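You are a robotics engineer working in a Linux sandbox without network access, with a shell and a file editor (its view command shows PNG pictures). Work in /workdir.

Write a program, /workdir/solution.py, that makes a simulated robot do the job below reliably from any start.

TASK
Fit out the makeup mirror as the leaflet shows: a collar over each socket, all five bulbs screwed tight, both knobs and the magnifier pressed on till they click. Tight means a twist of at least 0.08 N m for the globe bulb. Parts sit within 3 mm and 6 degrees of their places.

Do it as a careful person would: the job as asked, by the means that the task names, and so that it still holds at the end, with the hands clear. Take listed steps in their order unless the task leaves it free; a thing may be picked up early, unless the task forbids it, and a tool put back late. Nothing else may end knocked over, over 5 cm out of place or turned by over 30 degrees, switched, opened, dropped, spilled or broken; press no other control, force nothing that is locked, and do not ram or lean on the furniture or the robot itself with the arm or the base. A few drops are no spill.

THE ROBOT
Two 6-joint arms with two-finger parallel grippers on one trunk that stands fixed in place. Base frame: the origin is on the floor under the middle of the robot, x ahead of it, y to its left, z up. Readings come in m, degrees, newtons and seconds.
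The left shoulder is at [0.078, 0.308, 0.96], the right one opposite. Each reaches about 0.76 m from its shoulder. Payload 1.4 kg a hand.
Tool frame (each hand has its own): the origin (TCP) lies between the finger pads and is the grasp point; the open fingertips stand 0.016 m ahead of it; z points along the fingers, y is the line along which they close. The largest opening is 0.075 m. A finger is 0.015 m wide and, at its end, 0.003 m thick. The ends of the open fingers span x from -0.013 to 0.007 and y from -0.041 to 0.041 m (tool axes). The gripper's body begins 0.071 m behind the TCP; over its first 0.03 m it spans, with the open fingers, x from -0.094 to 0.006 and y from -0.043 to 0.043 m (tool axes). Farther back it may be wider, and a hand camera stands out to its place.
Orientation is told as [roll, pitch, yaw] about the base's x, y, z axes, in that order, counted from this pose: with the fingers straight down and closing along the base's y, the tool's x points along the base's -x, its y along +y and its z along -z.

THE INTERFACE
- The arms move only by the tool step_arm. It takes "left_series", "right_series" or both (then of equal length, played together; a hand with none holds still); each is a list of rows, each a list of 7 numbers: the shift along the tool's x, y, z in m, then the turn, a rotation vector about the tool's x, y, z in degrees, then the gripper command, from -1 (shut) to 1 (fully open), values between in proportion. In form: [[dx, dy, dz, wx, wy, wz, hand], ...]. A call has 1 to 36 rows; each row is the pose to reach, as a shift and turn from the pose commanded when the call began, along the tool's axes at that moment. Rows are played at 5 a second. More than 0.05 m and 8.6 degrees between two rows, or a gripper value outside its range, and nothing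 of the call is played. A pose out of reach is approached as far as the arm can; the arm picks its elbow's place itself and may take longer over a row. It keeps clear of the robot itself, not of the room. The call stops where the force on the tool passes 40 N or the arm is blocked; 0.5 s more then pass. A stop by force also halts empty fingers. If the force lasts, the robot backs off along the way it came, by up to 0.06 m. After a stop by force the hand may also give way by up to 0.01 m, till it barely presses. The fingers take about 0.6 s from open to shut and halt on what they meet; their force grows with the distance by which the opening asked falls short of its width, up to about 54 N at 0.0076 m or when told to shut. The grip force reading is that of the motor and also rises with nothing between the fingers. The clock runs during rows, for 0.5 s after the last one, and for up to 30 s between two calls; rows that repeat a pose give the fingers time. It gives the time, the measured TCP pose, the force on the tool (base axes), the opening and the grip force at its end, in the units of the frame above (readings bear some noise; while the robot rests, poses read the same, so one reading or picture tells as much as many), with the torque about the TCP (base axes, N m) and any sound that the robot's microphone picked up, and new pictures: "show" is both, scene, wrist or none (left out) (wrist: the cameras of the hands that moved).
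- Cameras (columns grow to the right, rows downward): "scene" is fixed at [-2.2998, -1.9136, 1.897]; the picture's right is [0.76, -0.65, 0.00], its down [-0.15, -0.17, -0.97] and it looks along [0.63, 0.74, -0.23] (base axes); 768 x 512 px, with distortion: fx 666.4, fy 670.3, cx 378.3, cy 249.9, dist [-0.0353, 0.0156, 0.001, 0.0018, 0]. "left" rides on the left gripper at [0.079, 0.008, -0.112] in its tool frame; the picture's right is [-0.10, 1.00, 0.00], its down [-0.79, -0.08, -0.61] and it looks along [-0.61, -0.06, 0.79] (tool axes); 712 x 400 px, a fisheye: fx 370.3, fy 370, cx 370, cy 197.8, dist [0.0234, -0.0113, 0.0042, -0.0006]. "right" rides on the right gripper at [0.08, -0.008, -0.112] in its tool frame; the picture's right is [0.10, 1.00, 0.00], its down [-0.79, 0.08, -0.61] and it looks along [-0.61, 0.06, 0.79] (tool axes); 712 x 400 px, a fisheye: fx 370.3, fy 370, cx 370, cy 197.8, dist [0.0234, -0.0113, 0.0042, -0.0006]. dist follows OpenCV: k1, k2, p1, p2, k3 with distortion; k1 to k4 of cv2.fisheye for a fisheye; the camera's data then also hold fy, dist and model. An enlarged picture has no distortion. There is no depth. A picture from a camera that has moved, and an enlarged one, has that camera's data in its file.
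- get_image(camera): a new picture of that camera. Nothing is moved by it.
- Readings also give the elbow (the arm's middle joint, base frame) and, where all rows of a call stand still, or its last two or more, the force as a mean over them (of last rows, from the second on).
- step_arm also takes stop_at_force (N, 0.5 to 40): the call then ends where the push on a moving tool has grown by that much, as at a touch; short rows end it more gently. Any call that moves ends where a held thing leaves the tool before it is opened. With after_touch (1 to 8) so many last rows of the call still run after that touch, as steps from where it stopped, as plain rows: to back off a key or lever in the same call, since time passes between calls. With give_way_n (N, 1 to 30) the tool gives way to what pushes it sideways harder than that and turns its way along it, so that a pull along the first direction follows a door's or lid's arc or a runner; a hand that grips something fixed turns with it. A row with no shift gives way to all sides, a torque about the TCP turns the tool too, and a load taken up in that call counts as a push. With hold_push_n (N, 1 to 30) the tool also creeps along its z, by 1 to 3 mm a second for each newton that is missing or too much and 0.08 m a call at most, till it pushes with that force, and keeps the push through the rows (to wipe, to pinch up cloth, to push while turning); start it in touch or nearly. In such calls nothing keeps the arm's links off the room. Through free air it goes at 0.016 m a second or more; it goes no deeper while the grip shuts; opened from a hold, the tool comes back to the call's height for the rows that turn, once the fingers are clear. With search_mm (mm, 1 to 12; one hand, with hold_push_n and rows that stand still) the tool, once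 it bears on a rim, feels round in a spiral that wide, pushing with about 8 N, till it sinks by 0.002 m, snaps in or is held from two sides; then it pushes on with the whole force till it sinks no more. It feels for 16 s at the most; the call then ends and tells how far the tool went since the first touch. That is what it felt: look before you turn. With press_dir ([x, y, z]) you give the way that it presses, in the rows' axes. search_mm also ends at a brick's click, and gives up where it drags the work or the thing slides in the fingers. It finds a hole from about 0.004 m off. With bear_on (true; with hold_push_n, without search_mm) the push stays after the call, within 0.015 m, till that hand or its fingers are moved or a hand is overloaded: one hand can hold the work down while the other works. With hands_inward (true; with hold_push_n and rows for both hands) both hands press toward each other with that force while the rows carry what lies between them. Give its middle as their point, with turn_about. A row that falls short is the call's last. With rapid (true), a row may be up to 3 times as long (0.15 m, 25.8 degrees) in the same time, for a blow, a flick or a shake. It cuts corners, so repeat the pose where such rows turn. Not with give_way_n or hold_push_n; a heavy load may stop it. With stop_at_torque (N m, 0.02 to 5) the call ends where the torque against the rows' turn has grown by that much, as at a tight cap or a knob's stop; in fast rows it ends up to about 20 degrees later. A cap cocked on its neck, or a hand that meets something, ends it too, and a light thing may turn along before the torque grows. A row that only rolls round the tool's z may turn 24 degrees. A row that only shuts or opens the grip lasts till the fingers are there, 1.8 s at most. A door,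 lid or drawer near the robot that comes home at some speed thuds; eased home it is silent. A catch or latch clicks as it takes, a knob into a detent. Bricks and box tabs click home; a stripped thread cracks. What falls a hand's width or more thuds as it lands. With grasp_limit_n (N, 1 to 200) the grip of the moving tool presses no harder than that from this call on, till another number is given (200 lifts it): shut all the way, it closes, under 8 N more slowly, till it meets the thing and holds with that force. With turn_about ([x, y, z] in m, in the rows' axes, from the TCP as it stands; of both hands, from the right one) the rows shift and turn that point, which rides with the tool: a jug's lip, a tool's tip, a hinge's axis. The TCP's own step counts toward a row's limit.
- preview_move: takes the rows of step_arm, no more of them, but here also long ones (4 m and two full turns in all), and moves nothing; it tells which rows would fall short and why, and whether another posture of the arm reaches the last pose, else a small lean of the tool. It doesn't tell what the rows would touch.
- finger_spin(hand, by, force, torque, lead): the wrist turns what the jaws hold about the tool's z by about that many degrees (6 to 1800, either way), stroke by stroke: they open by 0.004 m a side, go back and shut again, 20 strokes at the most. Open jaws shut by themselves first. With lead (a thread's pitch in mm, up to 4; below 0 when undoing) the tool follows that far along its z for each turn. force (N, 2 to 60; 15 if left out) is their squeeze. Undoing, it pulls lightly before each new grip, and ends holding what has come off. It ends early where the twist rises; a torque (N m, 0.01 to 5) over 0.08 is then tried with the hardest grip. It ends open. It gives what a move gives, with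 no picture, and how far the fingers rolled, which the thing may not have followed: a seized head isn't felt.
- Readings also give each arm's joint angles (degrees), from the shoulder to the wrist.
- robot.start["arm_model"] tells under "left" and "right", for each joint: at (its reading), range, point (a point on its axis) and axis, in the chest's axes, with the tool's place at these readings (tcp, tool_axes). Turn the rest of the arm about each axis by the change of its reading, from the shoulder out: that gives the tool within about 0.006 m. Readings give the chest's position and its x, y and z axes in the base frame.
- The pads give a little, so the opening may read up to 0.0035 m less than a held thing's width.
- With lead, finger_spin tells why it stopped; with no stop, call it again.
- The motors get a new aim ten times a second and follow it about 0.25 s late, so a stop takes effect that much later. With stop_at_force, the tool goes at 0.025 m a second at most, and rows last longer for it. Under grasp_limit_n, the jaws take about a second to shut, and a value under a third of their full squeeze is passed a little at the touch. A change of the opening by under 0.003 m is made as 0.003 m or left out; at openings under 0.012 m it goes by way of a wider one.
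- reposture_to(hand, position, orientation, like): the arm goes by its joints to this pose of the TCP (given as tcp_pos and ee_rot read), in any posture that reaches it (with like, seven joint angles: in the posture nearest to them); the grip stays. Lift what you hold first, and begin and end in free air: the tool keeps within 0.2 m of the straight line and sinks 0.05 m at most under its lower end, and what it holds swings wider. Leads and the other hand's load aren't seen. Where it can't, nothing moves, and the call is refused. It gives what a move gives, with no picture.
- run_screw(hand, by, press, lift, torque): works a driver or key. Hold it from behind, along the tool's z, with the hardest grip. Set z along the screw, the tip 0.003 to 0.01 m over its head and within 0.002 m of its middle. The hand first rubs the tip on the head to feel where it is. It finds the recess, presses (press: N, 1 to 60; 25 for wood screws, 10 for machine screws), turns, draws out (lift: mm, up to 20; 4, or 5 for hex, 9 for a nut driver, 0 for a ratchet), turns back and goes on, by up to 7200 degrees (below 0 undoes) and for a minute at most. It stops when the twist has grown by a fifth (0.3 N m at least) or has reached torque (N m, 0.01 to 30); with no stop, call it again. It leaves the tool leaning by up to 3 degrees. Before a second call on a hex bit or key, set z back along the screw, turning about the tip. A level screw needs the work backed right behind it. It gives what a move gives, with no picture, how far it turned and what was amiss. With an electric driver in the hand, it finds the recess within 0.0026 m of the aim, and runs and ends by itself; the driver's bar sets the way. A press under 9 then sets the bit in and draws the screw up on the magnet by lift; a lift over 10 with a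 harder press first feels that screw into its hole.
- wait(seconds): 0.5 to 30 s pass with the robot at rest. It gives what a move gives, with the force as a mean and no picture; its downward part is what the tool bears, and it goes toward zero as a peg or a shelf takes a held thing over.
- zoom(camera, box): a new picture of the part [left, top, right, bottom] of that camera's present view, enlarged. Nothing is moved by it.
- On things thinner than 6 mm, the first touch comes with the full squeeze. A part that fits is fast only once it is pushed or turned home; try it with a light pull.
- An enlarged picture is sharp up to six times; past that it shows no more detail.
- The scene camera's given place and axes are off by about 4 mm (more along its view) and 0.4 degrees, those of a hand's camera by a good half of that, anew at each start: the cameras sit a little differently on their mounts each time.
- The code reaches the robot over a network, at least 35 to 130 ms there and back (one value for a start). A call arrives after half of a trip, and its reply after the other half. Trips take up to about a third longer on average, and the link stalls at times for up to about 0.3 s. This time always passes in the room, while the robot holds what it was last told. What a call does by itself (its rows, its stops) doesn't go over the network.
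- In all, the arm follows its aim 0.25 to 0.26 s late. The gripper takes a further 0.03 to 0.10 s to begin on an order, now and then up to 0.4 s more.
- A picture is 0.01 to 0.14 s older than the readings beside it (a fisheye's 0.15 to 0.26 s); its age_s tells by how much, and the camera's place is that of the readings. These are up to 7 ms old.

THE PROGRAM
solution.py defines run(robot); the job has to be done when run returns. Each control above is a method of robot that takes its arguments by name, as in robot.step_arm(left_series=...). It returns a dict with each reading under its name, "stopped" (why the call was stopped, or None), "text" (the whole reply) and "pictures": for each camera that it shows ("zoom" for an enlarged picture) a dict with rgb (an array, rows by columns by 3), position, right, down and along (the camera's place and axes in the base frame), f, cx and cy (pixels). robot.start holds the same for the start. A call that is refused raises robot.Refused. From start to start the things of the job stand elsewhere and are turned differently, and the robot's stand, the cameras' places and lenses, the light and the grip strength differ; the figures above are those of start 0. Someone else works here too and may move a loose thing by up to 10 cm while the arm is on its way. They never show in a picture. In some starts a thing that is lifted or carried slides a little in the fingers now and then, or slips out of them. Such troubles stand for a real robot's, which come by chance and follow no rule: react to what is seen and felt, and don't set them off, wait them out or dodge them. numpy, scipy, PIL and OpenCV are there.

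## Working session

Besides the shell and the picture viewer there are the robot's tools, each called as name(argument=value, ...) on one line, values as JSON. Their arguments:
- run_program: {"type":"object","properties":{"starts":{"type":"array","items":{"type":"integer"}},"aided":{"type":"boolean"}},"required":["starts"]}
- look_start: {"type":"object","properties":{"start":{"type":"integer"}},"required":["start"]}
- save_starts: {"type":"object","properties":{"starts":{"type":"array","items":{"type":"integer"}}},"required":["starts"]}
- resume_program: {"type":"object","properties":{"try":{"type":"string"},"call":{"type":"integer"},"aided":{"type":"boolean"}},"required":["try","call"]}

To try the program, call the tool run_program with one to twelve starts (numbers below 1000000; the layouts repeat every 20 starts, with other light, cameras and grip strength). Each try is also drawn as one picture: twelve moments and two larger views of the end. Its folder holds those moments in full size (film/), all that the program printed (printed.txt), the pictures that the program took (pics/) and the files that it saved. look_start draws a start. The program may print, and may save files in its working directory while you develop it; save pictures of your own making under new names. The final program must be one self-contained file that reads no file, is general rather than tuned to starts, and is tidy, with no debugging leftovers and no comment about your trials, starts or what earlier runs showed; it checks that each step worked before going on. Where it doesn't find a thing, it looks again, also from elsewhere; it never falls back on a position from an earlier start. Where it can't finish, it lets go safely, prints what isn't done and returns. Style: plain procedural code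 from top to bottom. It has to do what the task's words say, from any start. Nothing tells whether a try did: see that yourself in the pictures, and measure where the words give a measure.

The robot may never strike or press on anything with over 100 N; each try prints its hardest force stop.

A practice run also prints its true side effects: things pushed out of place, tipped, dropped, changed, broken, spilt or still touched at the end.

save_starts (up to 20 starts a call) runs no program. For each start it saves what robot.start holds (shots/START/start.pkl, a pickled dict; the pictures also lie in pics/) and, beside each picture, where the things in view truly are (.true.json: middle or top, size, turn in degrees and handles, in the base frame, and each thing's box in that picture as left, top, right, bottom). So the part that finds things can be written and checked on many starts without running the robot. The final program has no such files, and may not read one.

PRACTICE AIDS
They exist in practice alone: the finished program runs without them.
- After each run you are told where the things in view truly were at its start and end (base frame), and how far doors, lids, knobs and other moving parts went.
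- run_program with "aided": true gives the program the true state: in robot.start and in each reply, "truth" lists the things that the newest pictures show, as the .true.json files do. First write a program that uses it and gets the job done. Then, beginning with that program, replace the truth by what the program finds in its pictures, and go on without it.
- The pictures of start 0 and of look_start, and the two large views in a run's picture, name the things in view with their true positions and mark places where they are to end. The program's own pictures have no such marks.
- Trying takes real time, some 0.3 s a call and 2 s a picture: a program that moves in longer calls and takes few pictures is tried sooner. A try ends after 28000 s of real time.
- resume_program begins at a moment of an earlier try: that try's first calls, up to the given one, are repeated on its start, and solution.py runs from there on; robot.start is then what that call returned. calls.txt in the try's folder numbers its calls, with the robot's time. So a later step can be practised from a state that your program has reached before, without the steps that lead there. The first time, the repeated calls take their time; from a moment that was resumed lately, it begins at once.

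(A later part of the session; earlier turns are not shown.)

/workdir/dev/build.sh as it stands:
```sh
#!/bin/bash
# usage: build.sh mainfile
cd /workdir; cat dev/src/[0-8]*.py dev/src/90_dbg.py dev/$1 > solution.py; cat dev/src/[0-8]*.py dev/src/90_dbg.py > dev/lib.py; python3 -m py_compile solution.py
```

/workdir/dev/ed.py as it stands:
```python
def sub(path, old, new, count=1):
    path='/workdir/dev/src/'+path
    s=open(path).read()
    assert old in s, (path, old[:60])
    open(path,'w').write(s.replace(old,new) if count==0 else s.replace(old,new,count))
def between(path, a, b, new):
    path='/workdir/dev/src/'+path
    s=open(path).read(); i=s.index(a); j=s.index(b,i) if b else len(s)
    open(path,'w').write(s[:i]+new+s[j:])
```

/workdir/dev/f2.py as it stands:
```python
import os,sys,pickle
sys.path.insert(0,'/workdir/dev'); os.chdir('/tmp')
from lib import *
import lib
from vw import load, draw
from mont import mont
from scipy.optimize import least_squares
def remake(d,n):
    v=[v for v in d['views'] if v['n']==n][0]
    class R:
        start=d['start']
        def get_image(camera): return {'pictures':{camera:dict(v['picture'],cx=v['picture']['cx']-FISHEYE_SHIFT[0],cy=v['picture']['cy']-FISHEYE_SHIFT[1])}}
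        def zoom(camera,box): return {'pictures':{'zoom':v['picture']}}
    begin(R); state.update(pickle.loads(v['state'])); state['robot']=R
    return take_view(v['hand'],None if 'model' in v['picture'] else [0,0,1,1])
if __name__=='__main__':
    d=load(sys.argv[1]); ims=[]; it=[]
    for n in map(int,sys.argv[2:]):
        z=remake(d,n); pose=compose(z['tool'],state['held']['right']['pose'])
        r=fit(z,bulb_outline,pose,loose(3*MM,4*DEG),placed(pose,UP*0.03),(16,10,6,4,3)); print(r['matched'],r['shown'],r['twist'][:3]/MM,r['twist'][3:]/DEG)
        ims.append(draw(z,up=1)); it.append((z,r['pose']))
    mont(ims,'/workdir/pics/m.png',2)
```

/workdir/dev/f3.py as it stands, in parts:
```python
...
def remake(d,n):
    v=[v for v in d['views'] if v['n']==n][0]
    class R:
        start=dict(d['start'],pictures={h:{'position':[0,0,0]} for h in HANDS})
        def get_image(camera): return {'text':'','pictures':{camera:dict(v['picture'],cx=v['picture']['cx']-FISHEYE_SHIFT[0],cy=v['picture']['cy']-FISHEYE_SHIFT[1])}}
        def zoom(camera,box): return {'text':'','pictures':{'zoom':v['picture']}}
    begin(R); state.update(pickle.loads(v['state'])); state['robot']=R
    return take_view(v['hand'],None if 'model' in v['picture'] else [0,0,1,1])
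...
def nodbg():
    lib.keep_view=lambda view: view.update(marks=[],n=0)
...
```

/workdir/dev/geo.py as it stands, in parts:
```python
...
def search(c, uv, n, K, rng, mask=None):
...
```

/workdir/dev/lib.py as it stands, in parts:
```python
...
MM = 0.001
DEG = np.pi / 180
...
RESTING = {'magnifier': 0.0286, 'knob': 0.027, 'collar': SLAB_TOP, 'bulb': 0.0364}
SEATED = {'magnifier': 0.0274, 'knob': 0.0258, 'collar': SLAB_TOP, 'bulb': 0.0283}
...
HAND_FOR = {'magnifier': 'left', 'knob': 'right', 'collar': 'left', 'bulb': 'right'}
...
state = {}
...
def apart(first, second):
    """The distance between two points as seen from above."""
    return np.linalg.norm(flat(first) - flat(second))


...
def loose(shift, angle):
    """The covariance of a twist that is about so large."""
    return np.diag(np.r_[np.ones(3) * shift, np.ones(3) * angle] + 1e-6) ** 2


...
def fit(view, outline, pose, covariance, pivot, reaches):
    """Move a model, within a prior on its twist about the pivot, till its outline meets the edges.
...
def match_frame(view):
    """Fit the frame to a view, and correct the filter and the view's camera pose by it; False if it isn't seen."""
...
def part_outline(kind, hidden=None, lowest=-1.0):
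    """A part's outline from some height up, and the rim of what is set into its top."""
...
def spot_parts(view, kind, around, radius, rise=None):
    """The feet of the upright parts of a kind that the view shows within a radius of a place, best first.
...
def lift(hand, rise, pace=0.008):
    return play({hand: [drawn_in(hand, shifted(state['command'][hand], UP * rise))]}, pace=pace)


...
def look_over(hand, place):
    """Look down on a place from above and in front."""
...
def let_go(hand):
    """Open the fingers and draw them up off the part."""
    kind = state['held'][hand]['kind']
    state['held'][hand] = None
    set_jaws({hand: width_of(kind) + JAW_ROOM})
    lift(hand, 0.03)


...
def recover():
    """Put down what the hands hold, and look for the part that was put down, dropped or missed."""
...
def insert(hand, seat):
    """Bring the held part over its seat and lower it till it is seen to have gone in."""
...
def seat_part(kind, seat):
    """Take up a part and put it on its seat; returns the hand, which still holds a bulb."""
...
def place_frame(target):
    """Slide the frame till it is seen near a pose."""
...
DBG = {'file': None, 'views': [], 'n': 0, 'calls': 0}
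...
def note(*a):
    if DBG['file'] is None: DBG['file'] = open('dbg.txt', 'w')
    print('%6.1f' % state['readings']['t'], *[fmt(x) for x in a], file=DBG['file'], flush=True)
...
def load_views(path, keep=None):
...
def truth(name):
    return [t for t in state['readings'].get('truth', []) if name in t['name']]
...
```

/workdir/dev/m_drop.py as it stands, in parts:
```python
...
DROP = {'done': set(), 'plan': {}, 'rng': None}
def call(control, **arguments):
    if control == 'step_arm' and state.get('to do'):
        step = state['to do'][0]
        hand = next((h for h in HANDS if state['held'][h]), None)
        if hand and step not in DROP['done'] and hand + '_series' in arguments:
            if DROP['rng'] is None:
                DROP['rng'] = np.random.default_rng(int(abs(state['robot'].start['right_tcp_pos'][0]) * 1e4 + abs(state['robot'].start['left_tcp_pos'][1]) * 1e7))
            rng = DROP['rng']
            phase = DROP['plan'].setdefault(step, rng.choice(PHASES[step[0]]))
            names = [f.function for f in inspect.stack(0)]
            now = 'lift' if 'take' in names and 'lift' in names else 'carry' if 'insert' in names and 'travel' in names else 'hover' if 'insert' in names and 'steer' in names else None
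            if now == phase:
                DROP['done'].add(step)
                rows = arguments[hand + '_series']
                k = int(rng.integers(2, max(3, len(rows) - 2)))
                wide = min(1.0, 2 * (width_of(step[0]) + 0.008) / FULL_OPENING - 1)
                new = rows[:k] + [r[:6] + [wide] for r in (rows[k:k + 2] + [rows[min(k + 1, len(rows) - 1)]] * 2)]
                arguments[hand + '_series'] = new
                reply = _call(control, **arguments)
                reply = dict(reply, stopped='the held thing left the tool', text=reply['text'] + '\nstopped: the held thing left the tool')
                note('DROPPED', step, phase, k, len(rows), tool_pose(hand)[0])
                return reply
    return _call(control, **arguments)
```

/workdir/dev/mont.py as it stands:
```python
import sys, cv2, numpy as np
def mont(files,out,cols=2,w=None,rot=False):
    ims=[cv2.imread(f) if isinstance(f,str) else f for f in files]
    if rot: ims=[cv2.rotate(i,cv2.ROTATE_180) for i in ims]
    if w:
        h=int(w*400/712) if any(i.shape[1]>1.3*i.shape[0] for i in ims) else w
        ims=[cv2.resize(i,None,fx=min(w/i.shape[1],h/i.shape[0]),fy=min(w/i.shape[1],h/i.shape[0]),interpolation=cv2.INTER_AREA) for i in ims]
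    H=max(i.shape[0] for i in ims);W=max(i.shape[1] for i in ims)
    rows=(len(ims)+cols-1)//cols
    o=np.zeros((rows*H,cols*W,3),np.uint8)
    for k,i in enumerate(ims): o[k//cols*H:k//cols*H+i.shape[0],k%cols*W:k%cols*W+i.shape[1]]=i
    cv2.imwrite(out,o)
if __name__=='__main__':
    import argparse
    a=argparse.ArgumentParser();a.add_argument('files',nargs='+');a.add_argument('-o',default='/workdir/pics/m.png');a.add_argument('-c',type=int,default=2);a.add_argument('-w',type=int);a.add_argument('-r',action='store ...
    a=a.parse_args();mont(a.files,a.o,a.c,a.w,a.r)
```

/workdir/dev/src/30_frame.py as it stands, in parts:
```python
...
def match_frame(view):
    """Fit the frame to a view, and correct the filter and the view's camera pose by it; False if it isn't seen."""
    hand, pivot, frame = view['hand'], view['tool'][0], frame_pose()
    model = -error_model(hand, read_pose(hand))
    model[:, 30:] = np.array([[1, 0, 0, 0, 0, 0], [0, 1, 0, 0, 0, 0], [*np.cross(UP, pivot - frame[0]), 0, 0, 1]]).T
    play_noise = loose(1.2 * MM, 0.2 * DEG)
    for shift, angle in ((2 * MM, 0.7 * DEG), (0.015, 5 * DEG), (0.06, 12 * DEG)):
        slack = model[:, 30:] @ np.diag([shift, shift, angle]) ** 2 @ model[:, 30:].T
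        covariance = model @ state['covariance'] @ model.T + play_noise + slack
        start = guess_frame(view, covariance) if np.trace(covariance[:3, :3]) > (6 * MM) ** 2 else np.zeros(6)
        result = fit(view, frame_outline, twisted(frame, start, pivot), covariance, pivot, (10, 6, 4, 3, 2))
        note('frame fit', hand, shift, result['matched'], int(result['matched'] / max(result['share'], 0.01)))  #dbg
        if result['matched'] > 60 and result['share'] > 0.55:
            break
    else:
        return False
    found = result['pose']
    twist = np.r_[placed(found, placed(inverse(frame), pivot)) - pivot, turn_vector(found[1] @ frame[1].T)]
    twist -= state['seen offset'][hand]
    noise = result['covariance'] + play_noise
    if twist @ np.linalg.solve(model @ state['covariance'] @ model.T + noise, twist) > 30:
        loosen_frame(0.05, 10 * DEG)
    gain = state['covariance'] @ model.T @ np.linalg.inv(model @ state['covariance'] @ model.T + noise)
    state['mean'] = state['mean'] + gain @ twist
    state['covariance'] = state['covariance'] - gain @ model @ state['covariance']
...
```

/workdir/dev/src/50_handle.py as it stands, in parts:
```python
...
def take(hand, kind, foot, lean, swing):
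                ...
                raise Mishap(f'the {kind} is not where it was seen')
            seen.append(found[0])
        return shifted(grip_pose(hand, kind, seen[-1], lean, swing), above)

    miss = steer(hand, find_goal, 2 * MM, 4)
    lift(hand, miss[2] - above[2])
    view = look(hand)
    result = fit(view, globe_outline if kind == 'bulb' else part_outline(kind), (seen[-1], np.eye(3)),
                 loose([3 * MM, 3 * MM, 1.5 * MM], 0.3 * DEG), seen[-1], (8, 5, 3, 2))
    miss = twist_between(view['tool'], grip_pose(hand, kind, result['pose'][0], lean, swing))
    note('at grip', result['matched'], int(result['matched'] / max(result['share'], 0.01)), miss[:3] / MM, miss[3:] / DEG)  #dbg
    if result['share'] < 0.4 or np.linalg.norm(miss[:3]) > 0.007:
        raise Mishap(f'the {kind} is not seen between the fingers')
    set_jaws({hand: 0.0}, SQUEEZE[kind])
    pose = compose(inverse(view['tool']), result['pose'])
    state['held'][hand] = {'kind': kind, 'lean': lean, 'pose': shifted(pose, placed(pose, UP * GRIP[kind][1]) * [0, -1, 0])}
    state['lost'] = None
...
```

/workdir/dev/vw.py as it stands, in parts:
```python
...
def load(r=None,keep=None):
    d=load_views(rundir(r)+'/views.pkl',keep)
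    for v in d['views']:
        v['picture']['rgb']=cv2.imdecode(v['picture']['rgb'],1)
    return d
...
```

View /workdir/pics/m.png

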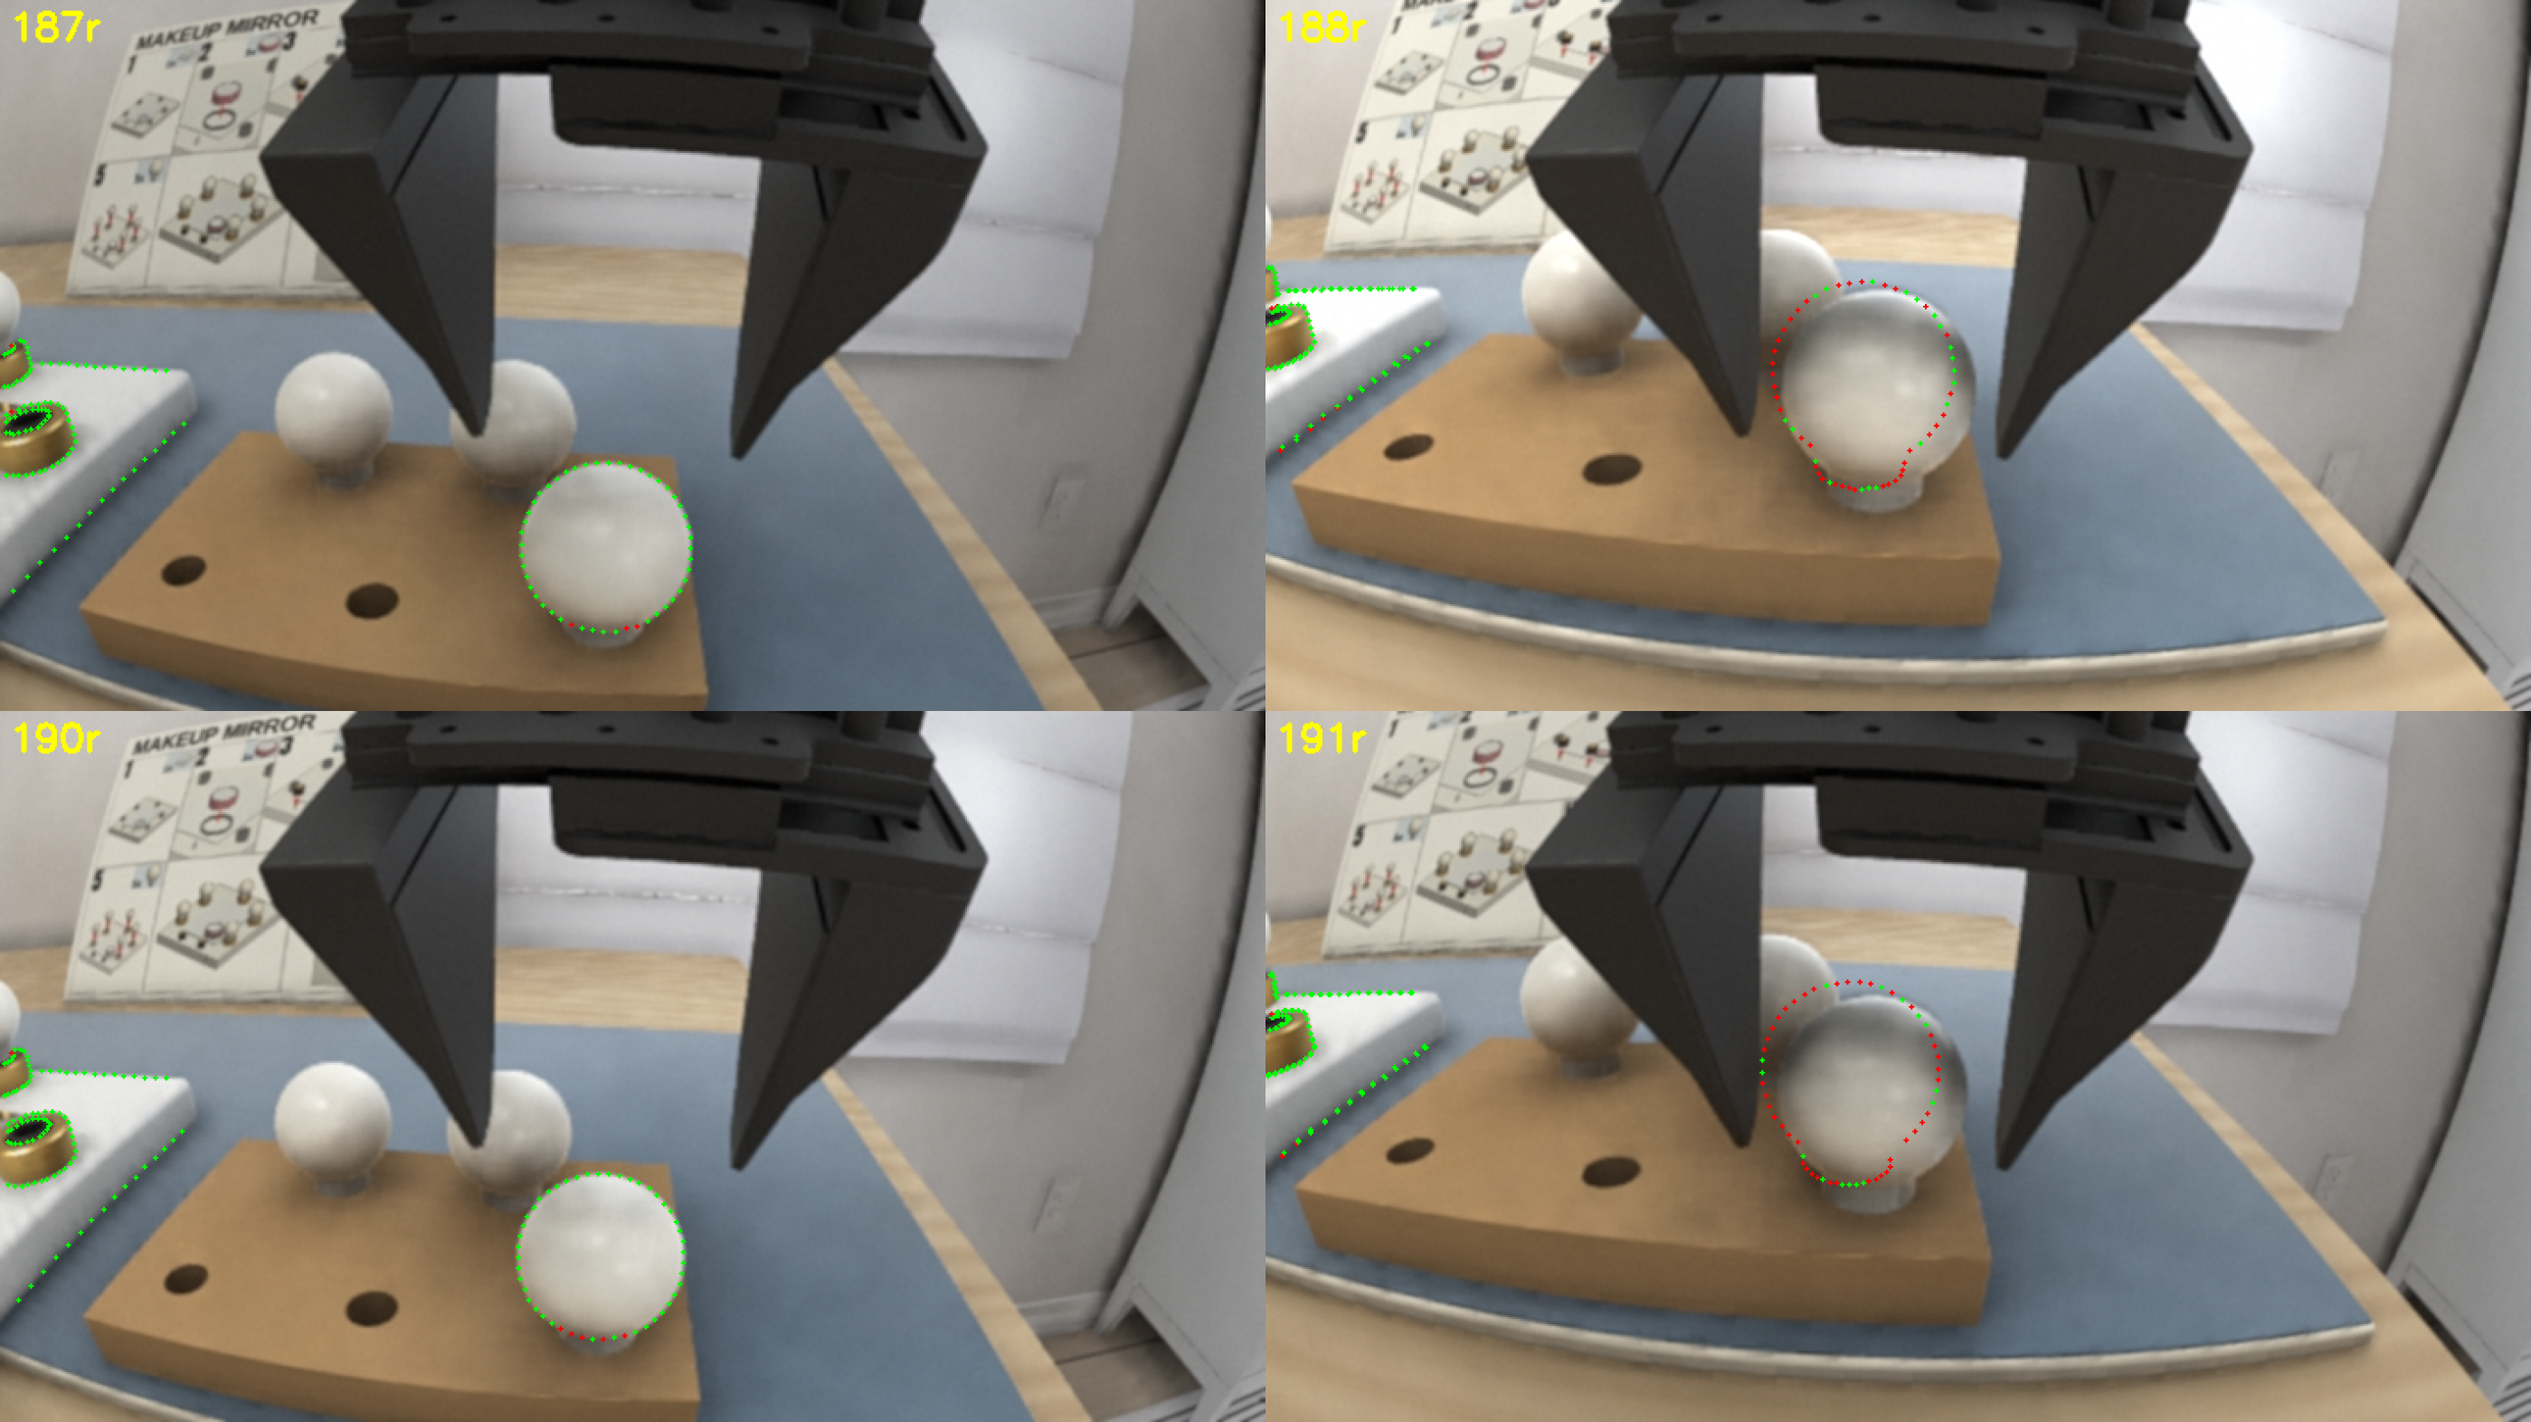

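```bash
cd /workdir; grep -A3 -E "view (187|188|190|191) " runs/029_start304/dbg.txt | grep -E "frame fit|twist" | cut -c1-170; cat > dev/t16.py <<'E'
import sys; sys.path.insert(0,'/workdir/dev')
from f3 import *
nodbg()
import lib
for run in sys.argv[1:]:
    L=open(f'/workdir/runs/{run}/dbg.txt').read().split('\n')
    items=[];last=None
    for i,l in enumerate(L):
        m=re.search(r'view (\d+) (\w+) ',l)
        if m: last=int(m[1])
        m=re.search(r'spot (\w+) \[(.*?)\] score \S+ (\d+) (\d+)',l)
        if m and ' miss ' in L[i+1]: kind,foot=m[1],np.array(m[2].split(),float)
        if ' at grip ' in l: items.append((last,kind,foot,l))
    d=load(run,[i[0] for i in items]); out=[]
    for n,kind,foot,l in items:
        v=remake(d,n); match_frame(v)
        outline=globe_outline if kind=='bulb' else part_outline(kind)
        a=fit(v,outline,(foot,np.eye(3)),loose([3*MM,3*MM,1.5*MM],.3*DEG),foot,(8,5,3,2))
        b=fit(v,outline,(foot,np.eye(3)),loose([3*MM,3*MM,1.5*MM],.3*DEG),foot,(16,12,8,5,3,2))
        c=spot_parts(v,kind,foot,0.012)
        out.append('%s %.2f/%.2f %.1f|%s'%(kind[0],a['share'],b['share'],np.linalg.norm(b['pose'][0]-foot)/MM, '%.1f'%(np.linalg.norm(c[0]-b['pose'][0])/MM) if c else '-'))
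    print(run,'  '.join(out))
E
python3 dev/t16.py 029_start304 029_start300 029_start310 027_start221
```

```text
1124.2 frame fit right 0.002 97 99
1124.2   twist [1.902 0.315 -1.570] [-0.2126 0.0414 0.7199] offset [-2.0 -0.2 1.5] frame [0.4813 -0.0161] -1.262
1126.8 frame fit right 0.002 57 63
1126.8 frame fit right 0.015 61 62
1126.8   twist [10.6 5.4 -2.4] [-0.287 -0.014 1.767] offset [-10.7 -5.1 2.4] frame [0.4814 -0.0160] -1.265
1140.1 frame fit right 0.002 99 100
1140.1   twist [2.1 0.3 -1.4] [-0.1888 0.0365 0.6843] offset [-2.2 -0.2 1.3] frame [0.4816 -0.0159] -1.222
1142.8 frame fit right 0.002 60 63
1142.8 frame fit right 0.015 59 60
1142.8 frame fit right 0.06 61 62
029_start304 m 0.90/0.90 1.1|0.0  k 0.80/0.80 0.7|0.1  k 0.82/0.82 0.5|0.1  c 0.85/0.85 0.7|0.0  c 0.84/0.84 0.3|0.0  c 0.89/0.89 0.8|0.1  c 0.93/0.93 0.3|0.1  c 0.94/0.94 1.8|0.0  b 0.86/0.86 2.5|-  b 0.84/0.84 1.6|-  b 0.28/0.91 10.1|-  b 0.28/0.88 9.8|-  b 0.84/0.84 0.5|-  b 0.95/0.95 1.1|-  b 0.93/0.93 2.0|-
029_start300 m 0.88/0.88 0.2|0.0  k 0.79/0.79 0.9|0.2  k 0.86/0.86 0.7|0.1  c 0.84/0.84 0.5|0.0  c 0.86/0.86 0.3|0.0  c 0.89/0.89 0.2|0.2  c 0.88/0.88 1.1|0.0  c 0.86/0.86 2.2|0.0  b 0.81/0.79 1.9|-  b 0.92/0.92 1.6|-  b 0.93/0.93 2.5|-  b 0.93/0.93 1.5|-  b 0.93/0.93 0.6|-
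029_start310 m 0.88/0.88 1.2|0.0  k 0.75/0.75 1.2|0.1  k 0.80/0.80 1.2|0.1  c 0.86/0.86 0.3|0.0  c 0.85/0.85 0.8|0.1  c 0.91/0.91 0.3|0.0  c 0.85/0.85 2.1|0.0  c 0.86/0.86 0.6|0.0  b 0.88/0.88 0.9|0.3  b 0.91/0.91 0.8|-  b 0.91/0.91 2.0|-  b 0.93/0.93 1.3|-  b 0.95/0.95 0.4|-
027_start221 m 0.85/0.85 1.0|0.1  k 0.75/0.75 0.6|0.0  k 0.84/0.84 0.6|0.1  c 0.80/0.80 0.3|0.0  c 0.80/0.80 0.3|0.0  c 0.86/0.86 0.7|0.0  c 0.86/0.86 0.2|0.1  c 0.91/0.91 1.7|0.0  b 0.81/0.81 1.1|0.3  b 0.93/0.93 1.8|-  b 0.93/0.93 1.9|-  b 0.93/0.93 1.0|-  b 0.93/0.93 0.6|-
```

```bash
cd /workdir; cat runs/02[479]*/dbg.txt | grep "frame fit" | awk '{k=$5; m=$6; s=$7; b=(m>90?"m>90":m>60?"m>60":"m<=60"); c=(m/(s+0.01)>0.55?"share ok":"share low"); n[k" "b" "c]++} END{for(i in n) print i, n[i]}' | sort; grep -B2 -A1 -E "frame fit \w+ 0.0(15|6) " runs/02[479]*/dbg.txt | grep -E "frame fit|twist" | cut -c6-150 | head -24
```

```text
0.002 m<=60 share low 52
0.002 m<=60 share ok 180
0.002 m>60 share low 4
0.002 m>60 share ok 408
0.002 m>90 share ok 5490
0.015 m<=60 share low 44
0.015 m<=60 share ok 187
0.015 m>60 share low 1
0.015 m>60 share ok 1
0.015 m>90 share low 1
0.015 m>90 share ok 2
0.06 m<=60 share low 138
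0.06 m<=60 share ok 92
0.06 m>60 share ok 1
0.06 m>90 share low 2
024_start10/dbg.txt- 144.6 frame fit right 0.002 36 45
024_start10/dbg.txt: 144.6 frame fit right 0.015 38 45
024_start10/dbg.txt: 144.6 frame fit right 0.06 36 46
024_start10/dbg.txt- 148.9 frame fit right 0.002 27 36
024_start10/dbg.txt: 148.9 frame fit right 0.015 28 36
024_start10/dbg.txt: 148.9 frame fit right 0.06 27 35
024_start10/dbg.txt- 152.5 frame fit right 0.002 5 19
024_start10/dbg.txt: 152.5 frame fit right 0.015 6 19
024_start10/dbg.txt: 152.5 frame fit right 0.06 13 29
024_start10/dbg.txt- 209.4 frame fit right 0.002 12 16
024_start10/dbg.txt: 209.4 frame fit right 0.015 12 15
024_start10/dbg.txt: 209.4 frame fit right 0.06 27 102
024_start10/dbg.txt- 213.8 frame fit right 0.002 11 14
024_start10/dbg.txt: 213.8 frame fit right 0.015 10 13
024_start10/dbg.txt: 213.8 frame fit right 0.06 23 91
024_start10/dbg.txt- 217.3 frame fit right 0.002 6 11
024_start10/dbg.txt: 217.3 frame fit right 0.015 7 9
024_start10/dbg.txt: 217.3 frame fit right 0.06 18 83
024_start11/dbg.txt- 158.0 frame fit right 0.002 31 38
024_start11/dbg.txt: 158.0 frame fit right 0.015 27 38
024_start11/dbg.txt: 158.0 frame fit right 0.06 27 38
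024_start11/dbg.txt- 162.7 frame fit right 0.002 22 29
024_start11/dbg.txt: 162.7 frame fit right 0.015 23 29
024_start11/dbg.txt: 162.7 frame fit right 0.06 25 41
```

```bash
cd /workdir; python3 - <<'E'
import sys; sys.path.insert(0,'dev')
from ed import sub, between
sub('30_frame.py', "    for shift, angle in ((2 * MM, 0.7 * DEG), (0.015, 5 * DEG), (0.06, 12 * DEG)):", "    for shift, angle, least in ((2 * MM, 0.7 * DEG, 60), (0.015, 5 * DEG, 90), (0.06, 12 * DEG, 90)):")
sub('30_frame.py', """        if result['matched'] > 60 and result['share'] > 0.55:
            break
    else:
        return False
""", """        if result['share'] > 0.55:
            break
    if result['share'] <= 0.55 or result['matched'] < least:
        return False
""")
sub('50_handle.py', "seen[-1], (8, 5, 3, 2))", "seen[-1], (16, 12, 8, 5, 3, 2))")
E
python3 - <<'E'
import re,glob
import numpy as np
for d in sorted(glob.glob('/workdir/runs/02[479]*')):
    out=[];k=0
    for l in open(d+'/dbg.txt'):
        if ' at grip ' in l: k=0
        m=re.match(r'\s*([\d.]+) held (\w+) (\d+) (\d+) twist \[(.*?)\] \[(.*?)\]',l)
        if m:
            k+=1
            t=np.array(m[5].split(),float); r=np.array(m[6].split(),float)
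            if (np.linalg.norm(t)>(3.0 if k==1 else 1.5) or np.linalg.norm(r[:2])>3.5): out.append('%s#%d@%d %.1fmm %.0fdeg'%(m[2][:4],k,float(m[1]),np.linalg.norm(t),np.linalg.norm(r[:2])))
    if out: print(d[-12:],out[:8])
E
```

```text
/024_start10 ['bulb#1@1013 3.5mm 0deg']
/024_start11 ['coll#2@337 1.7mm 0deg', 'coll#2@375 1.7mm 0deg']
/024_start12 ['coll#2@336 1.8mm 0deg', 'bulb#3@1424 2.0mm 2deg']
/024_start13 ['coll#2@312 1.6mm 0deg']
/024_start14 ['bulb#1@1628 3.9mm 2deg']
/024_start15 ['coll#2@375 1.8mm 0deg', 'coll#3@493 2.8mm 0deg']
/024_start16 ['knob#1@174 3.6mm 1deg', 'knob#1@278 4.7mm 1deg', 'coll#2@402 1.7mm 0deg', 'coll#1@504 3.4mm 0deg']
s/024_start5 ['coll#2@317 3.4mm 2deg', 'coll#2@356 2.2mm 0deg']
s/024_start8 ['bulb#1@1671 2.6mm 4deg']
s/024_start9 ['coll#2@377 1.7mm 0deg']
027_start202 ['coll#2@398 1.7mm 0deg']
027_start204 ['coll#2@332 2.0mm 0deg', 'coll#2@365 1.6mm 0deg', 'bulb#2@775 1.7mm 2deg', 'bulb#1@1355 3.9mm 2deg']
027_start217 ['coll#2@375 1.5mm 0deg', 'coll#2@409 1.6mm 0deg']
027_start218 ['coll#2@397 1.9mm 0deg', 'coll#2@432 2.8mm 0deg', 'bulb#1@1738 2.9mm 4deg']
027_start219 ['coll#2@393 2.4mm 0deg']
027_start220 ['coll#2@336 1.8mm 0deg', 'coll#2@378 2.0mm 0deg', 'bulb#3@537 2.0mm 1deg']
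027_start221 ['coll#2@339 2.0mm 0deg', 'coll#2@376 2.7mm 0deg']
027_start223 ['magn#1@98 3.1mm 0deg', 'knob#1@222 3.0mm 1deg', 'coll#2@327 1.6mm 0deg', 'coll#2@358 1.5mm 0deg', 'bulb#2@770 2.6mm 3deg', 'bulb#1@1670 3.2mm 1deg']
027_start226 ['knob#1@165 3.6mm 1deg']
027_start227 ['coll#2@379 3.8mm 2deg', 'coll#3@424 5.4mm 2deg', 'bulb#2@560 1.9mm 3deg']
027_start232 ['knob#1@263 3.3mm 1deg', 'coll#2@375 1.8mm 0deg', 'coll#2@424 2.2mm 0deg', 'bulb#1@1466 3.4mm 1deg']
027_start235 ['knob#2@187 1.8mm 5deg', 'coll#2@376 1.7mm 0deg', 'coll#2@416 2.4mm 0deg', 'coll#1@484 3.1mm 0deg']
029_start300 ['coll#2@409 1.9mm 0deg', 'coll#2@443 2.2mm 0deg', 'coll#2@486 1.4mm 6deg']
029_start301 ['coll#2@360 2.1mm 0deg', 'coll#2@414 2.7mm 0deg', 'coll#2@497 3.3mm 2deg', 'bulb#1@568 3.6mm 1deg']
029_start302 ['coll#1@483 3.2mm 0deg', 'bulb#1@1449 3.6mm 4deg']
029_start303 ['coll#2@413 1.8mm 0deg', 'bulb#1@1679 3.1mm 1deg']
029_start304 ['coll#2@366 2.1mm 0deg', 'coll#2@401 1.8mm 0deg', 'bulb#3@1511 2.9mm 3deg', 'bulb#1@1779 3.2mm 2deg']
029_start305 ['coll#2@403 1.9mm 0deg']
029_start306 ['coll#3@479 1.4mm 4deg', 'bulb#3@1461 1.9mm 2deg', 'bulb#4@1463 1.7mm 2deg']
029_start307 ['coll#2@363 1.5mm 0deg']
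029_start308 ['coll#2@422 0.6mm 4deg', 'coll#2@457 3.0mm 0deg']
029_start309 ['knob#1@248 4.0mm 1deg', 'coll#2@395 1.7mm 0deg']
029_start311 ['coll#2@372 1.6mm 0deg', 'coll#2@410 2.2mm 0deg', 'bulb#1@1679 3.2mm 2deg']
```

```bash
cd /workdir; grep -n "least" dev/src/30_frame.py | head; grep -n "16, 12, 8" dev/src/*.py
cp -r dev/src dev/src_v4; ls dev/src_v4
```

```text
102:    for shift, angle, least in ((2 * MM, 0.7 * DEG, 60), (0.015, 5 * DEG, 90), (0.06, 12 * DEG, 90)):
110:    if result['share'] <= 0.55 or result['matched'] < least:
dev/src/50_handle.py:74:                 loose([3 * MM, 3 * MM, 1.5 * MM], 0.3 * DEG), seen[-1], (16, 12, 8, 5, 3, 2))
00_head.py
10_arm.py
20_see.py
30_frame.py
35_parts.py
40_move.py
50_handle.py
60_shift.py
80_start.py
90_dbg.py
```

```bash
cd /workdir; cat dev/m_drop.py > dev/m_t.py; cat >> dev/m_t.py <<'E'
PHASES = {k: ['lift'] for k in HAND_FOR}
SEATED['bulb'] = RESTING['bulb']
def screw_in(hand, seat):
    state['fitted'].append(('bulb', seat))
    if state['held'][hand]: let_go(hand)
    lift(hand, 0.025)
E
sed -i 's/k = int(rng.integers(2, max(3, len(rows) - 2)))/k = int(rng.integers(3, max(4, len(rows) - 1)))/' dev/m_t.py; dev/build.sh m_t.py
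```

```text
(no output)
```

run_program(starts=[0,2,4,13], aided=true)

```text
start 0: the program ran to its end; ended at 1220 s after 764 calls; force stops 0; side effects: none; picture: runs/030_start0/film.png
truly, at the start (base frame, m): makeup mirror frame middle [0.64, -0.01, 0.769], turned -90.0 degrees; bulb collar middle [0.475, 0.17, 0.755], turned -90.0 degrees; bulb collar middle [0.475, 0.24, 0.755], turned -90.0 degrees; bulb collar middle [0.545, 0.24, 0.755], turned -90.0 degrees; bulb collar middle [0.475, 0.31, 0.755], turned -90.0 degrees; bulb collar middle [0.545, 0.17, 0.755], turned -90.0 degrees; globe bulb middle [0.478, -0.196, 0.784], turned -90.0 degrees; globe bulb middle [0.478, -0.26, 0.784], turned -90.0 degrees; globe bulb middle [0.478, -0.324, 0.784], turned -90.0 degrees; globe bulb middle [0.542, -0.228, 0.784], turned -90.0 degrees; globe bulb middle [0.542, -0.292, 0.784], turned -90.0 degrees; dimmer knob middle [0.475, -0.395, 0.757], turned -90.0 degrees; dimmer knob middle [0.535, -0.395, 0.757], turned -90.0 degrees; round magnifier middle [0.55, 0.32, 0.757], turned -90.0 degrees; bulb holder middle [0.51, -0.26, 0.758], turned -90.0 degrees
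truly, at the end (base frame, m): makeup mirror frame middle [0.649, -0.011, 0.769], turned -90.0 degrees; bulb collar middle [0.767, -0.012, 0.781], turned -104.0 degrees; bulb collar middle [0.699, -0.11, 0.781], turned -122.0 degrees; bulb collar middle [0.589, 0.087, 0.781], turned -113.0 degrees; bulb collar middle [0.699, 0.087, 0.781], turned -117.0 degrees; bulb collar middle [0.589, -0.109, 0.781], turned -125.0 degrees; globe bulb middle [0.7, 0.087, 0.815], turned -64.0 degrees; globe bulb middle [0.766, -0.011, 0.815], turned -68.0 degrees; globe bulb middle [0.699, -0.109, 0.815], turned -63.0 degrees; globe bulb middle [0.589, -0.109, 0.815], turned -77.0 degrees; globe bulb middle [0.59, 0.087, 0.815], turned -50.0 degrees; dimmer knob middle [0.529, 0.029, 0.783], turned -37.0 degrees; dimmer knob middle [0.529, -0.051, 0.783], turned -45.0 degrees; round magnifier middle [0.597, -0.041, 0.784], turned -131.0 degrees; bulb holder middle [0.497, -0.262, 0.758], turned -91.0 degrees
Trying again: the magnifier slipped out of the fingers.
Trying again: the knob slipped out of the fingers.
Trying again: the knob slipped out of the fingers.
Trying again: the collar slipped out of the fingers.
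Trying again: the collar slipped out of the fingers.
Trying again: the collar slipped out of the fingers.
Trying again: the collar slipped out of the fingers.
Trying again: the collar slipped out of the fingers.
Trying again: the collar slipped out of the fingers.
Trying again: the bulb slipped out of the fingers.
Trying again: the bulb slipped out of the fingers.
Trying again: the bulb slipped out of the fingers.
Trying again: the bulb slipped out of the fingers.
Trying again: the bulb slipped out of the fingers.
All parts are fitted.

start 2: the program ran to its end; ended at 1202 s after 759 calls; force stops 0; side effects: none; picture: runs/030_start2/film.png
truly, at the start (base frame, m): makeup mirror frame middle [0.639, -0.025, 0.769], turned -90.0 degrees; bulb collar middle [0.474, 0.155, 0.755], turned -90.0 degrees; bulb collar middle [0.474, 0.225, 0.755], turned -90.0 degrees; bulb collar middle [0.544, 0.225, 0.755], turned -90.0 degrees; bulb collar middle [0.475, 0.295, 0.755], turned -90.0 degrees; bulb collar middle [0.544, 0.155, 0.755], turned -90.0 degrees; globe bulb middle [0.476, -0.211, 0.784], turned -90.0 degrees; globe bulb middle [0.476, -0.275, 0.784], turned -90.0 degrees; globe bulb middle [0.476, -0.339, 0.784], turned -90.0 degrees; globe bulb middle [0.54, -0.243, 0.784], turned -90.0 degrees; globe bulb middle [0.54, -0.307, 0.784], turned -90.0 degrees; dimmer knob middle [0.473, -0.41, 0.757], turned -90.0 degrees; dimmer knob middle [0.533, -0.41, 0.757], turned -90.0 degrees; round magnifier middle [0.55, 0.305, 0.757], turned -90.0 degrees; bulb holder middle [0.508, -0.275, 0.758], turned -90.0 degrees; blue felt board middle [0.614, -0.025, 0.744], turned -90.0 degrees
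truly, at the end (base frame, m): makeup mirror frame middle [0.644, -0.022, 0.769], turned -89.0 degrees; bulb collar middle [0.583, 0.075, 0.781], turned -62.0 degrees; bulb collar middle [0.761, -0.022, 0.781], turned -111.0 degrees; bulb collar middle [0.585, -0.12, 0.781], turned -133.0 degrees; bulb collar middle [0.695, -0.12, 0.781], turned -133.0 degrees; bulb collar middle [0.693, 0.076, 0.781], turned -101.0 degrees; globe bulb middle [0.693, 0.076, 0.815], turned -61.0 degrees; globe bulb middle [0.761, -0.021, 0.815], turned -64.0 degrees; globe bulb middle [0.695, -0.12, 0.815], turned -57.0 degrees; globe bulb middle [0.583, 0.075, 0.815], turned -56.0 degrees; globe bulb middle [0.585, -0.121, 0.815], turned -64.0 degrees; dimmer knob middle [0.524, 0.016, 0.783], turned -35.0 degrees; dimmer knob middle [0.525, -0.064, 0.783], turned -45.0 degrees; round magnifier middle [0.593, -0.053, 0.784], turned -130.0 degrees; bulb holder middle [0.491, -0.276, 0.758], turned -92.0 degrees
Trying again: the magnifier slipped out of the fingers.
Trying again: the knob slipped out of the fingers.
Trying again: the knob slipped out of the fingers.
Trying again: the collar slipped out of the fingers.
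Trying again: the collar is not where it was seen.
Trying again: the collar slipped out of the fingers.
Trying again: the collar slipped out of the fingers.
Trying again: the collar slipped out of the fingers.
Trying again: the collar slipped out of the fingers.
Trying again: the bulb slipped out of the fingers.
Trying again: the bulb slipped out of the fingers.
Trying again: the bulb slipped out of the fingers.
Trying again: the bulb slipped out of the fingers.
Trying again: the bulb slipped out of the fingers.
All parts are fitted.

start 4: the program ran to its end; ended at 1215 s after 764 calls; force stops 0; side effects: none; picture: runs/030_start4/film.png
truly, at the start (base frame, m): makeup mirror frame middle [0.647, -0.037, 0.769], turned -92.0 degrees; bulb collar middle [0.487, 0.147, 0.755], turned -92.0 degrees; bulb collar middle [0.489, 0.217, 0.755], turned -92.0 degrees; bulb collar middle [0.559, 0.215, 0.755], turned -92.0 degrees; bulb collar middle [0.491, 0.287, 0.755], turned -92.0 degrees; bulb collar middle [0.557, 0.145, 0.755], turned -92.0 degrees; globe bulb middle [0.48, -0.219, 0.784], turned -92.0 degrees; globe bulb middle [0.478, -0.283, 0.784], turned -92.0 degrees; globe bulb middle [0.476, -0.347, 0.784], turned -92.0 degrees; globe bulb middle [0.543, -0.252, 0.784], turned -92.0 degrees; globe bulb middle [0.541, -0.316, 0.784], turned -92.0 degrees; dimmer knob middle [0.471, -0.417, 0.757], turned -92.0 degrees; dimmer knob middle [0.531, -0.419, 0.757], turned -92.0 degrees; round magnifier middle [0.566, 0.295, 0.757], turned -92.0 degrees; bulb holder middle [0.51, -0.284, 0.758], turned -92.0 degrees
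truly, at the end (base frame, m): makeup mirror frame middle [0.655, -0.028, 0.769], turned -88.0 degrees; bulb collar middle [0.598, -0.128, 0.781], turned -119.0 degrees; bulb collar middle [0.771, -0.023, 0.781], turned -106.0 degrees; bulb collar middle [0.701, 0.072, 0.781], turned -102.0 degrees; bulb collar middle [0.708, -0.123, 0.781], turned -127.0 degrees; bulb collar middle [0.591, 0.068, 0.781], turned -101.0 degrees; globe bulb middle [0.701, 0.072, 0.815], turned -60.0 degrees; globe bulb middle [0.772, -0.023, 0.815], turned -65.0 degrees; globe bulb middle [0.709, -0.124, 0.815], turned -59.0 degrees; globe bulb middle [0.599, -0.128, 0.815], turned -73.0 degrees; globe bulb middle [0.591, 0.068, 0.815], turned -45.0 degrees; dimmer knob middle [0.534, 0.008, 0.783], turned -33.0 degrees; dimmer knob middle [0.537, -0.072, 0.783], turned -42.0 degrees; round magnifier middle [0.604, -0.06, 0.784], turned -117.0 degrees; bulb holder middle [0.492, -0.284, 0.758], turned -93.0 degrees
Trying again: the magnifier is not where it was seen.
Trying again: the magnifier slipped out of the fingers.
Trying again: the knob slipped out of the fingers.
Trying again: the knob slipped out of the fingers.
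Trying again: the collar slipped out of the fingers.
Trying again: the collar slipped out of the fingers.
Trying again: the collar slipped out of the fingers.
Trying again: the collar slipped out of the fingers.
Trying again: the collar slipped out of the fingers.
Trying again: the bulb slipped out of the fingers.
Trying again: the bulb slipped out of the fingers.
Trying again: the bulb slipped out of the fingers.
Trying again: the bulb slipped out of the fingers.
Trying again: the bulb slipped out of the fingers.
All parts are fitted.

start 13: the program ran to its end; ended at 1201 s after 743 calls; force stops 0; side effects: none; picture: runs/030_start13/film.png
truly, at the start (base frame, m): makeup mirror frame middle [0.64, -0.01, 0.769], turned -90.0 degrees; bulb collar middle [0.475, 0.17, 0.755], turned -90.0 degrees; bulb collar middle [0.475, 0.24, 0.755], turned -90.0 degrees; bulb collar middle [0.545, 0.24, 0.755], turned -90.0 degrees; bulb collar middle [0.475, 0.31, 0.755], turned -90.0 degrees; bulb collar middle [0.545, 0.17, 0.755], turned -90.0 degrees; globe bulb middle [0.478, -0.196, 0.784], turned -90.0 degrees; globe bulb middle [0.478, -0.26, 0.784], turned -90.0 degrees; globe bulb middle [0.478, -0.324, 0.784], turned -90.0 degrees; globe bulb middle [0.542, -0.228, 0.784], turned -90.0 degrees; globe bulb middle [0.542, -0.292, 0.784], turned -90.0 degrees; dimmer knob middle [0.475, -0.395, 0.757], turned -90.0 degrees; dimmer knob middle [0.535, -0.395, 0.757], turned -90.0 degrees; round magnifier middle [0.55, 0.32, 0.757], turned -90.0 degrees; bulb holder middle [0.51, -0.26, 0.758], turned -90.0 degrees
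truly, at the end (base frame, m): makeup mirror frame middle [0.65, -0.017, 0.769], turned -93.0 degrees; bulb collar middle [0.767, -0.023, 0.781], turned -106.0 degrees; bulb collar middle [0.694, -0.117, 0.781], turned -126.0 degrees; bulb collar middle [0.595, 0.084, 0.781], turned -116.0 degrees; bulb collar middle [0.704, 0.079, 0.781], turned -119.0 degrees; bulb collar middle [0.584, -0.111, 0.781], turned -127.0 degrees; globe bulb middle [0.705, 0.079, 0.815], turned -67.0 degrees; globe bulb middle [0.767, -0.023, 0.815], turned -70.0 degrees; globe bulb middle [0.695, -0.117, 0.815], turned -64.0 degrees; globe bulb middle [0.585, -0.111, 0.815], turned -79.0 degrees; globe bulb middle [0.595, 0.084, 0.815], turned -49.0 degrees; dimmer knob middle [0.532, 0.03, 0.783], turned -40.0 degrees; dimmer knob middle [0.528, -0.05, 0.783], turned -47.0 degrees; round magnifier middle [0.596, -0.044, 0.784], turned -134.0 degrees; bulb holder middle [0.485, -0.263, 0.758], turned -91.0 degrees; red t-shirt middle [0.703, 0.564, 0.784], its own corners (two of the hem, then the upper outer ends) [[0.71, 0.47, 0.743], [0.684, 0.574, 0.742], [0.831, 0.483, 0.752], [0.643, 0.495, 0.741]], the middle of its top edge [0.734, 0.674, 0.745], 12% lying open
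Trying again: the magnifier slipped out of the fingers.
Trying again: the knob slipped out of the fingers.
Trying again: the knob slipped out of the fingers.
Trying again: the collar slipped out of the fingers.
Trying again: the collar slipped out of the fingers.
Trying again: the collar slipped out of the fingers.
Trying again: the collar slipped out of the fingers.
Trying again: the collar slipped out of the fingers.
Trying again: the bulb slipped out of the fingers.
Trying again: the bulb slipped out of the fingers.
Trying again: the bulb slipped out of the fingers.
Trying again: the bulb slipped out of the fingers.
Trying again: the bulb slipped out of the fingers.
All parts are fitted.
```

```bash
cd /workdir
cat dev/m_drop.py > dev/m_t.py; cat >> dev/m_t.py <<'E'
PHASES = {k: ['carry', 'hover'] for k in HAND_FOR}
SEATED['bulb'] = RESTING['bulb']
def fit_part(kind, seat, place):
    note('==== ', kind, seat)
    try:
        place_frame(place)
        hand = seat_part(kind, seat)
        if kind == 'bulb':
            state['fitted'].append(('bulb', seat))
            if state['held'][hand]: let_go(hand)
            lift(hand, 0.025)
        note('OUTCOME', kind, seat, DROP['plan'].get((kind, seat)), 'seated')
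    except Mishap as trouble:
        note('MISHAP', trouble)
        try:
            if state['lost']:
                hand, _, spot = state['lost']
                recover()
                for off in ([0, 0, 0], [-0.05, 0.05, 0], [0.05, -0.05, 0]):
                    look_over(hand, spot + off)
                    note('DATA', DBG['n'], kind, spot)
                note('OUTCOME', kind, seat, DROP['plan'].get((kind, seat)), 'at', spot, [(t['centre'], t['tilt']) for t in truth(kind if kind != 'bulb' else 'globe') if apart(t['centre'], spot) < 0.25 and (t['tilt'] > 3 or kind in ('magnifier', 'knob'))])
            else: recover()
        except Mishap as trouble:
            note('MISHAP2', trouble)
def leave(): pass
E
dev/build.sh m_t.py; python3 - <<'E'
import sys,pickle; sys.path.insert(0,'/workdir/dev')
from lib import *
d=load_views('/workdir/runs/028_start1/views.pkl',[30,31,32])
for v in d['views'][:1]:
    s=pickle.loads(v['state']); print([t for t in s['readings']['truth'] if 'magn' in t['name']])
E
```

```text
[{'name': 'round magnifier', 'centre': [0.518, 0.152, 0.766], 'size': [0.05, 0.05, 0.017], 'yaw': 96.0, 'tilt': 156, 'foot_top_z': [0.744, 0.788]}]
```

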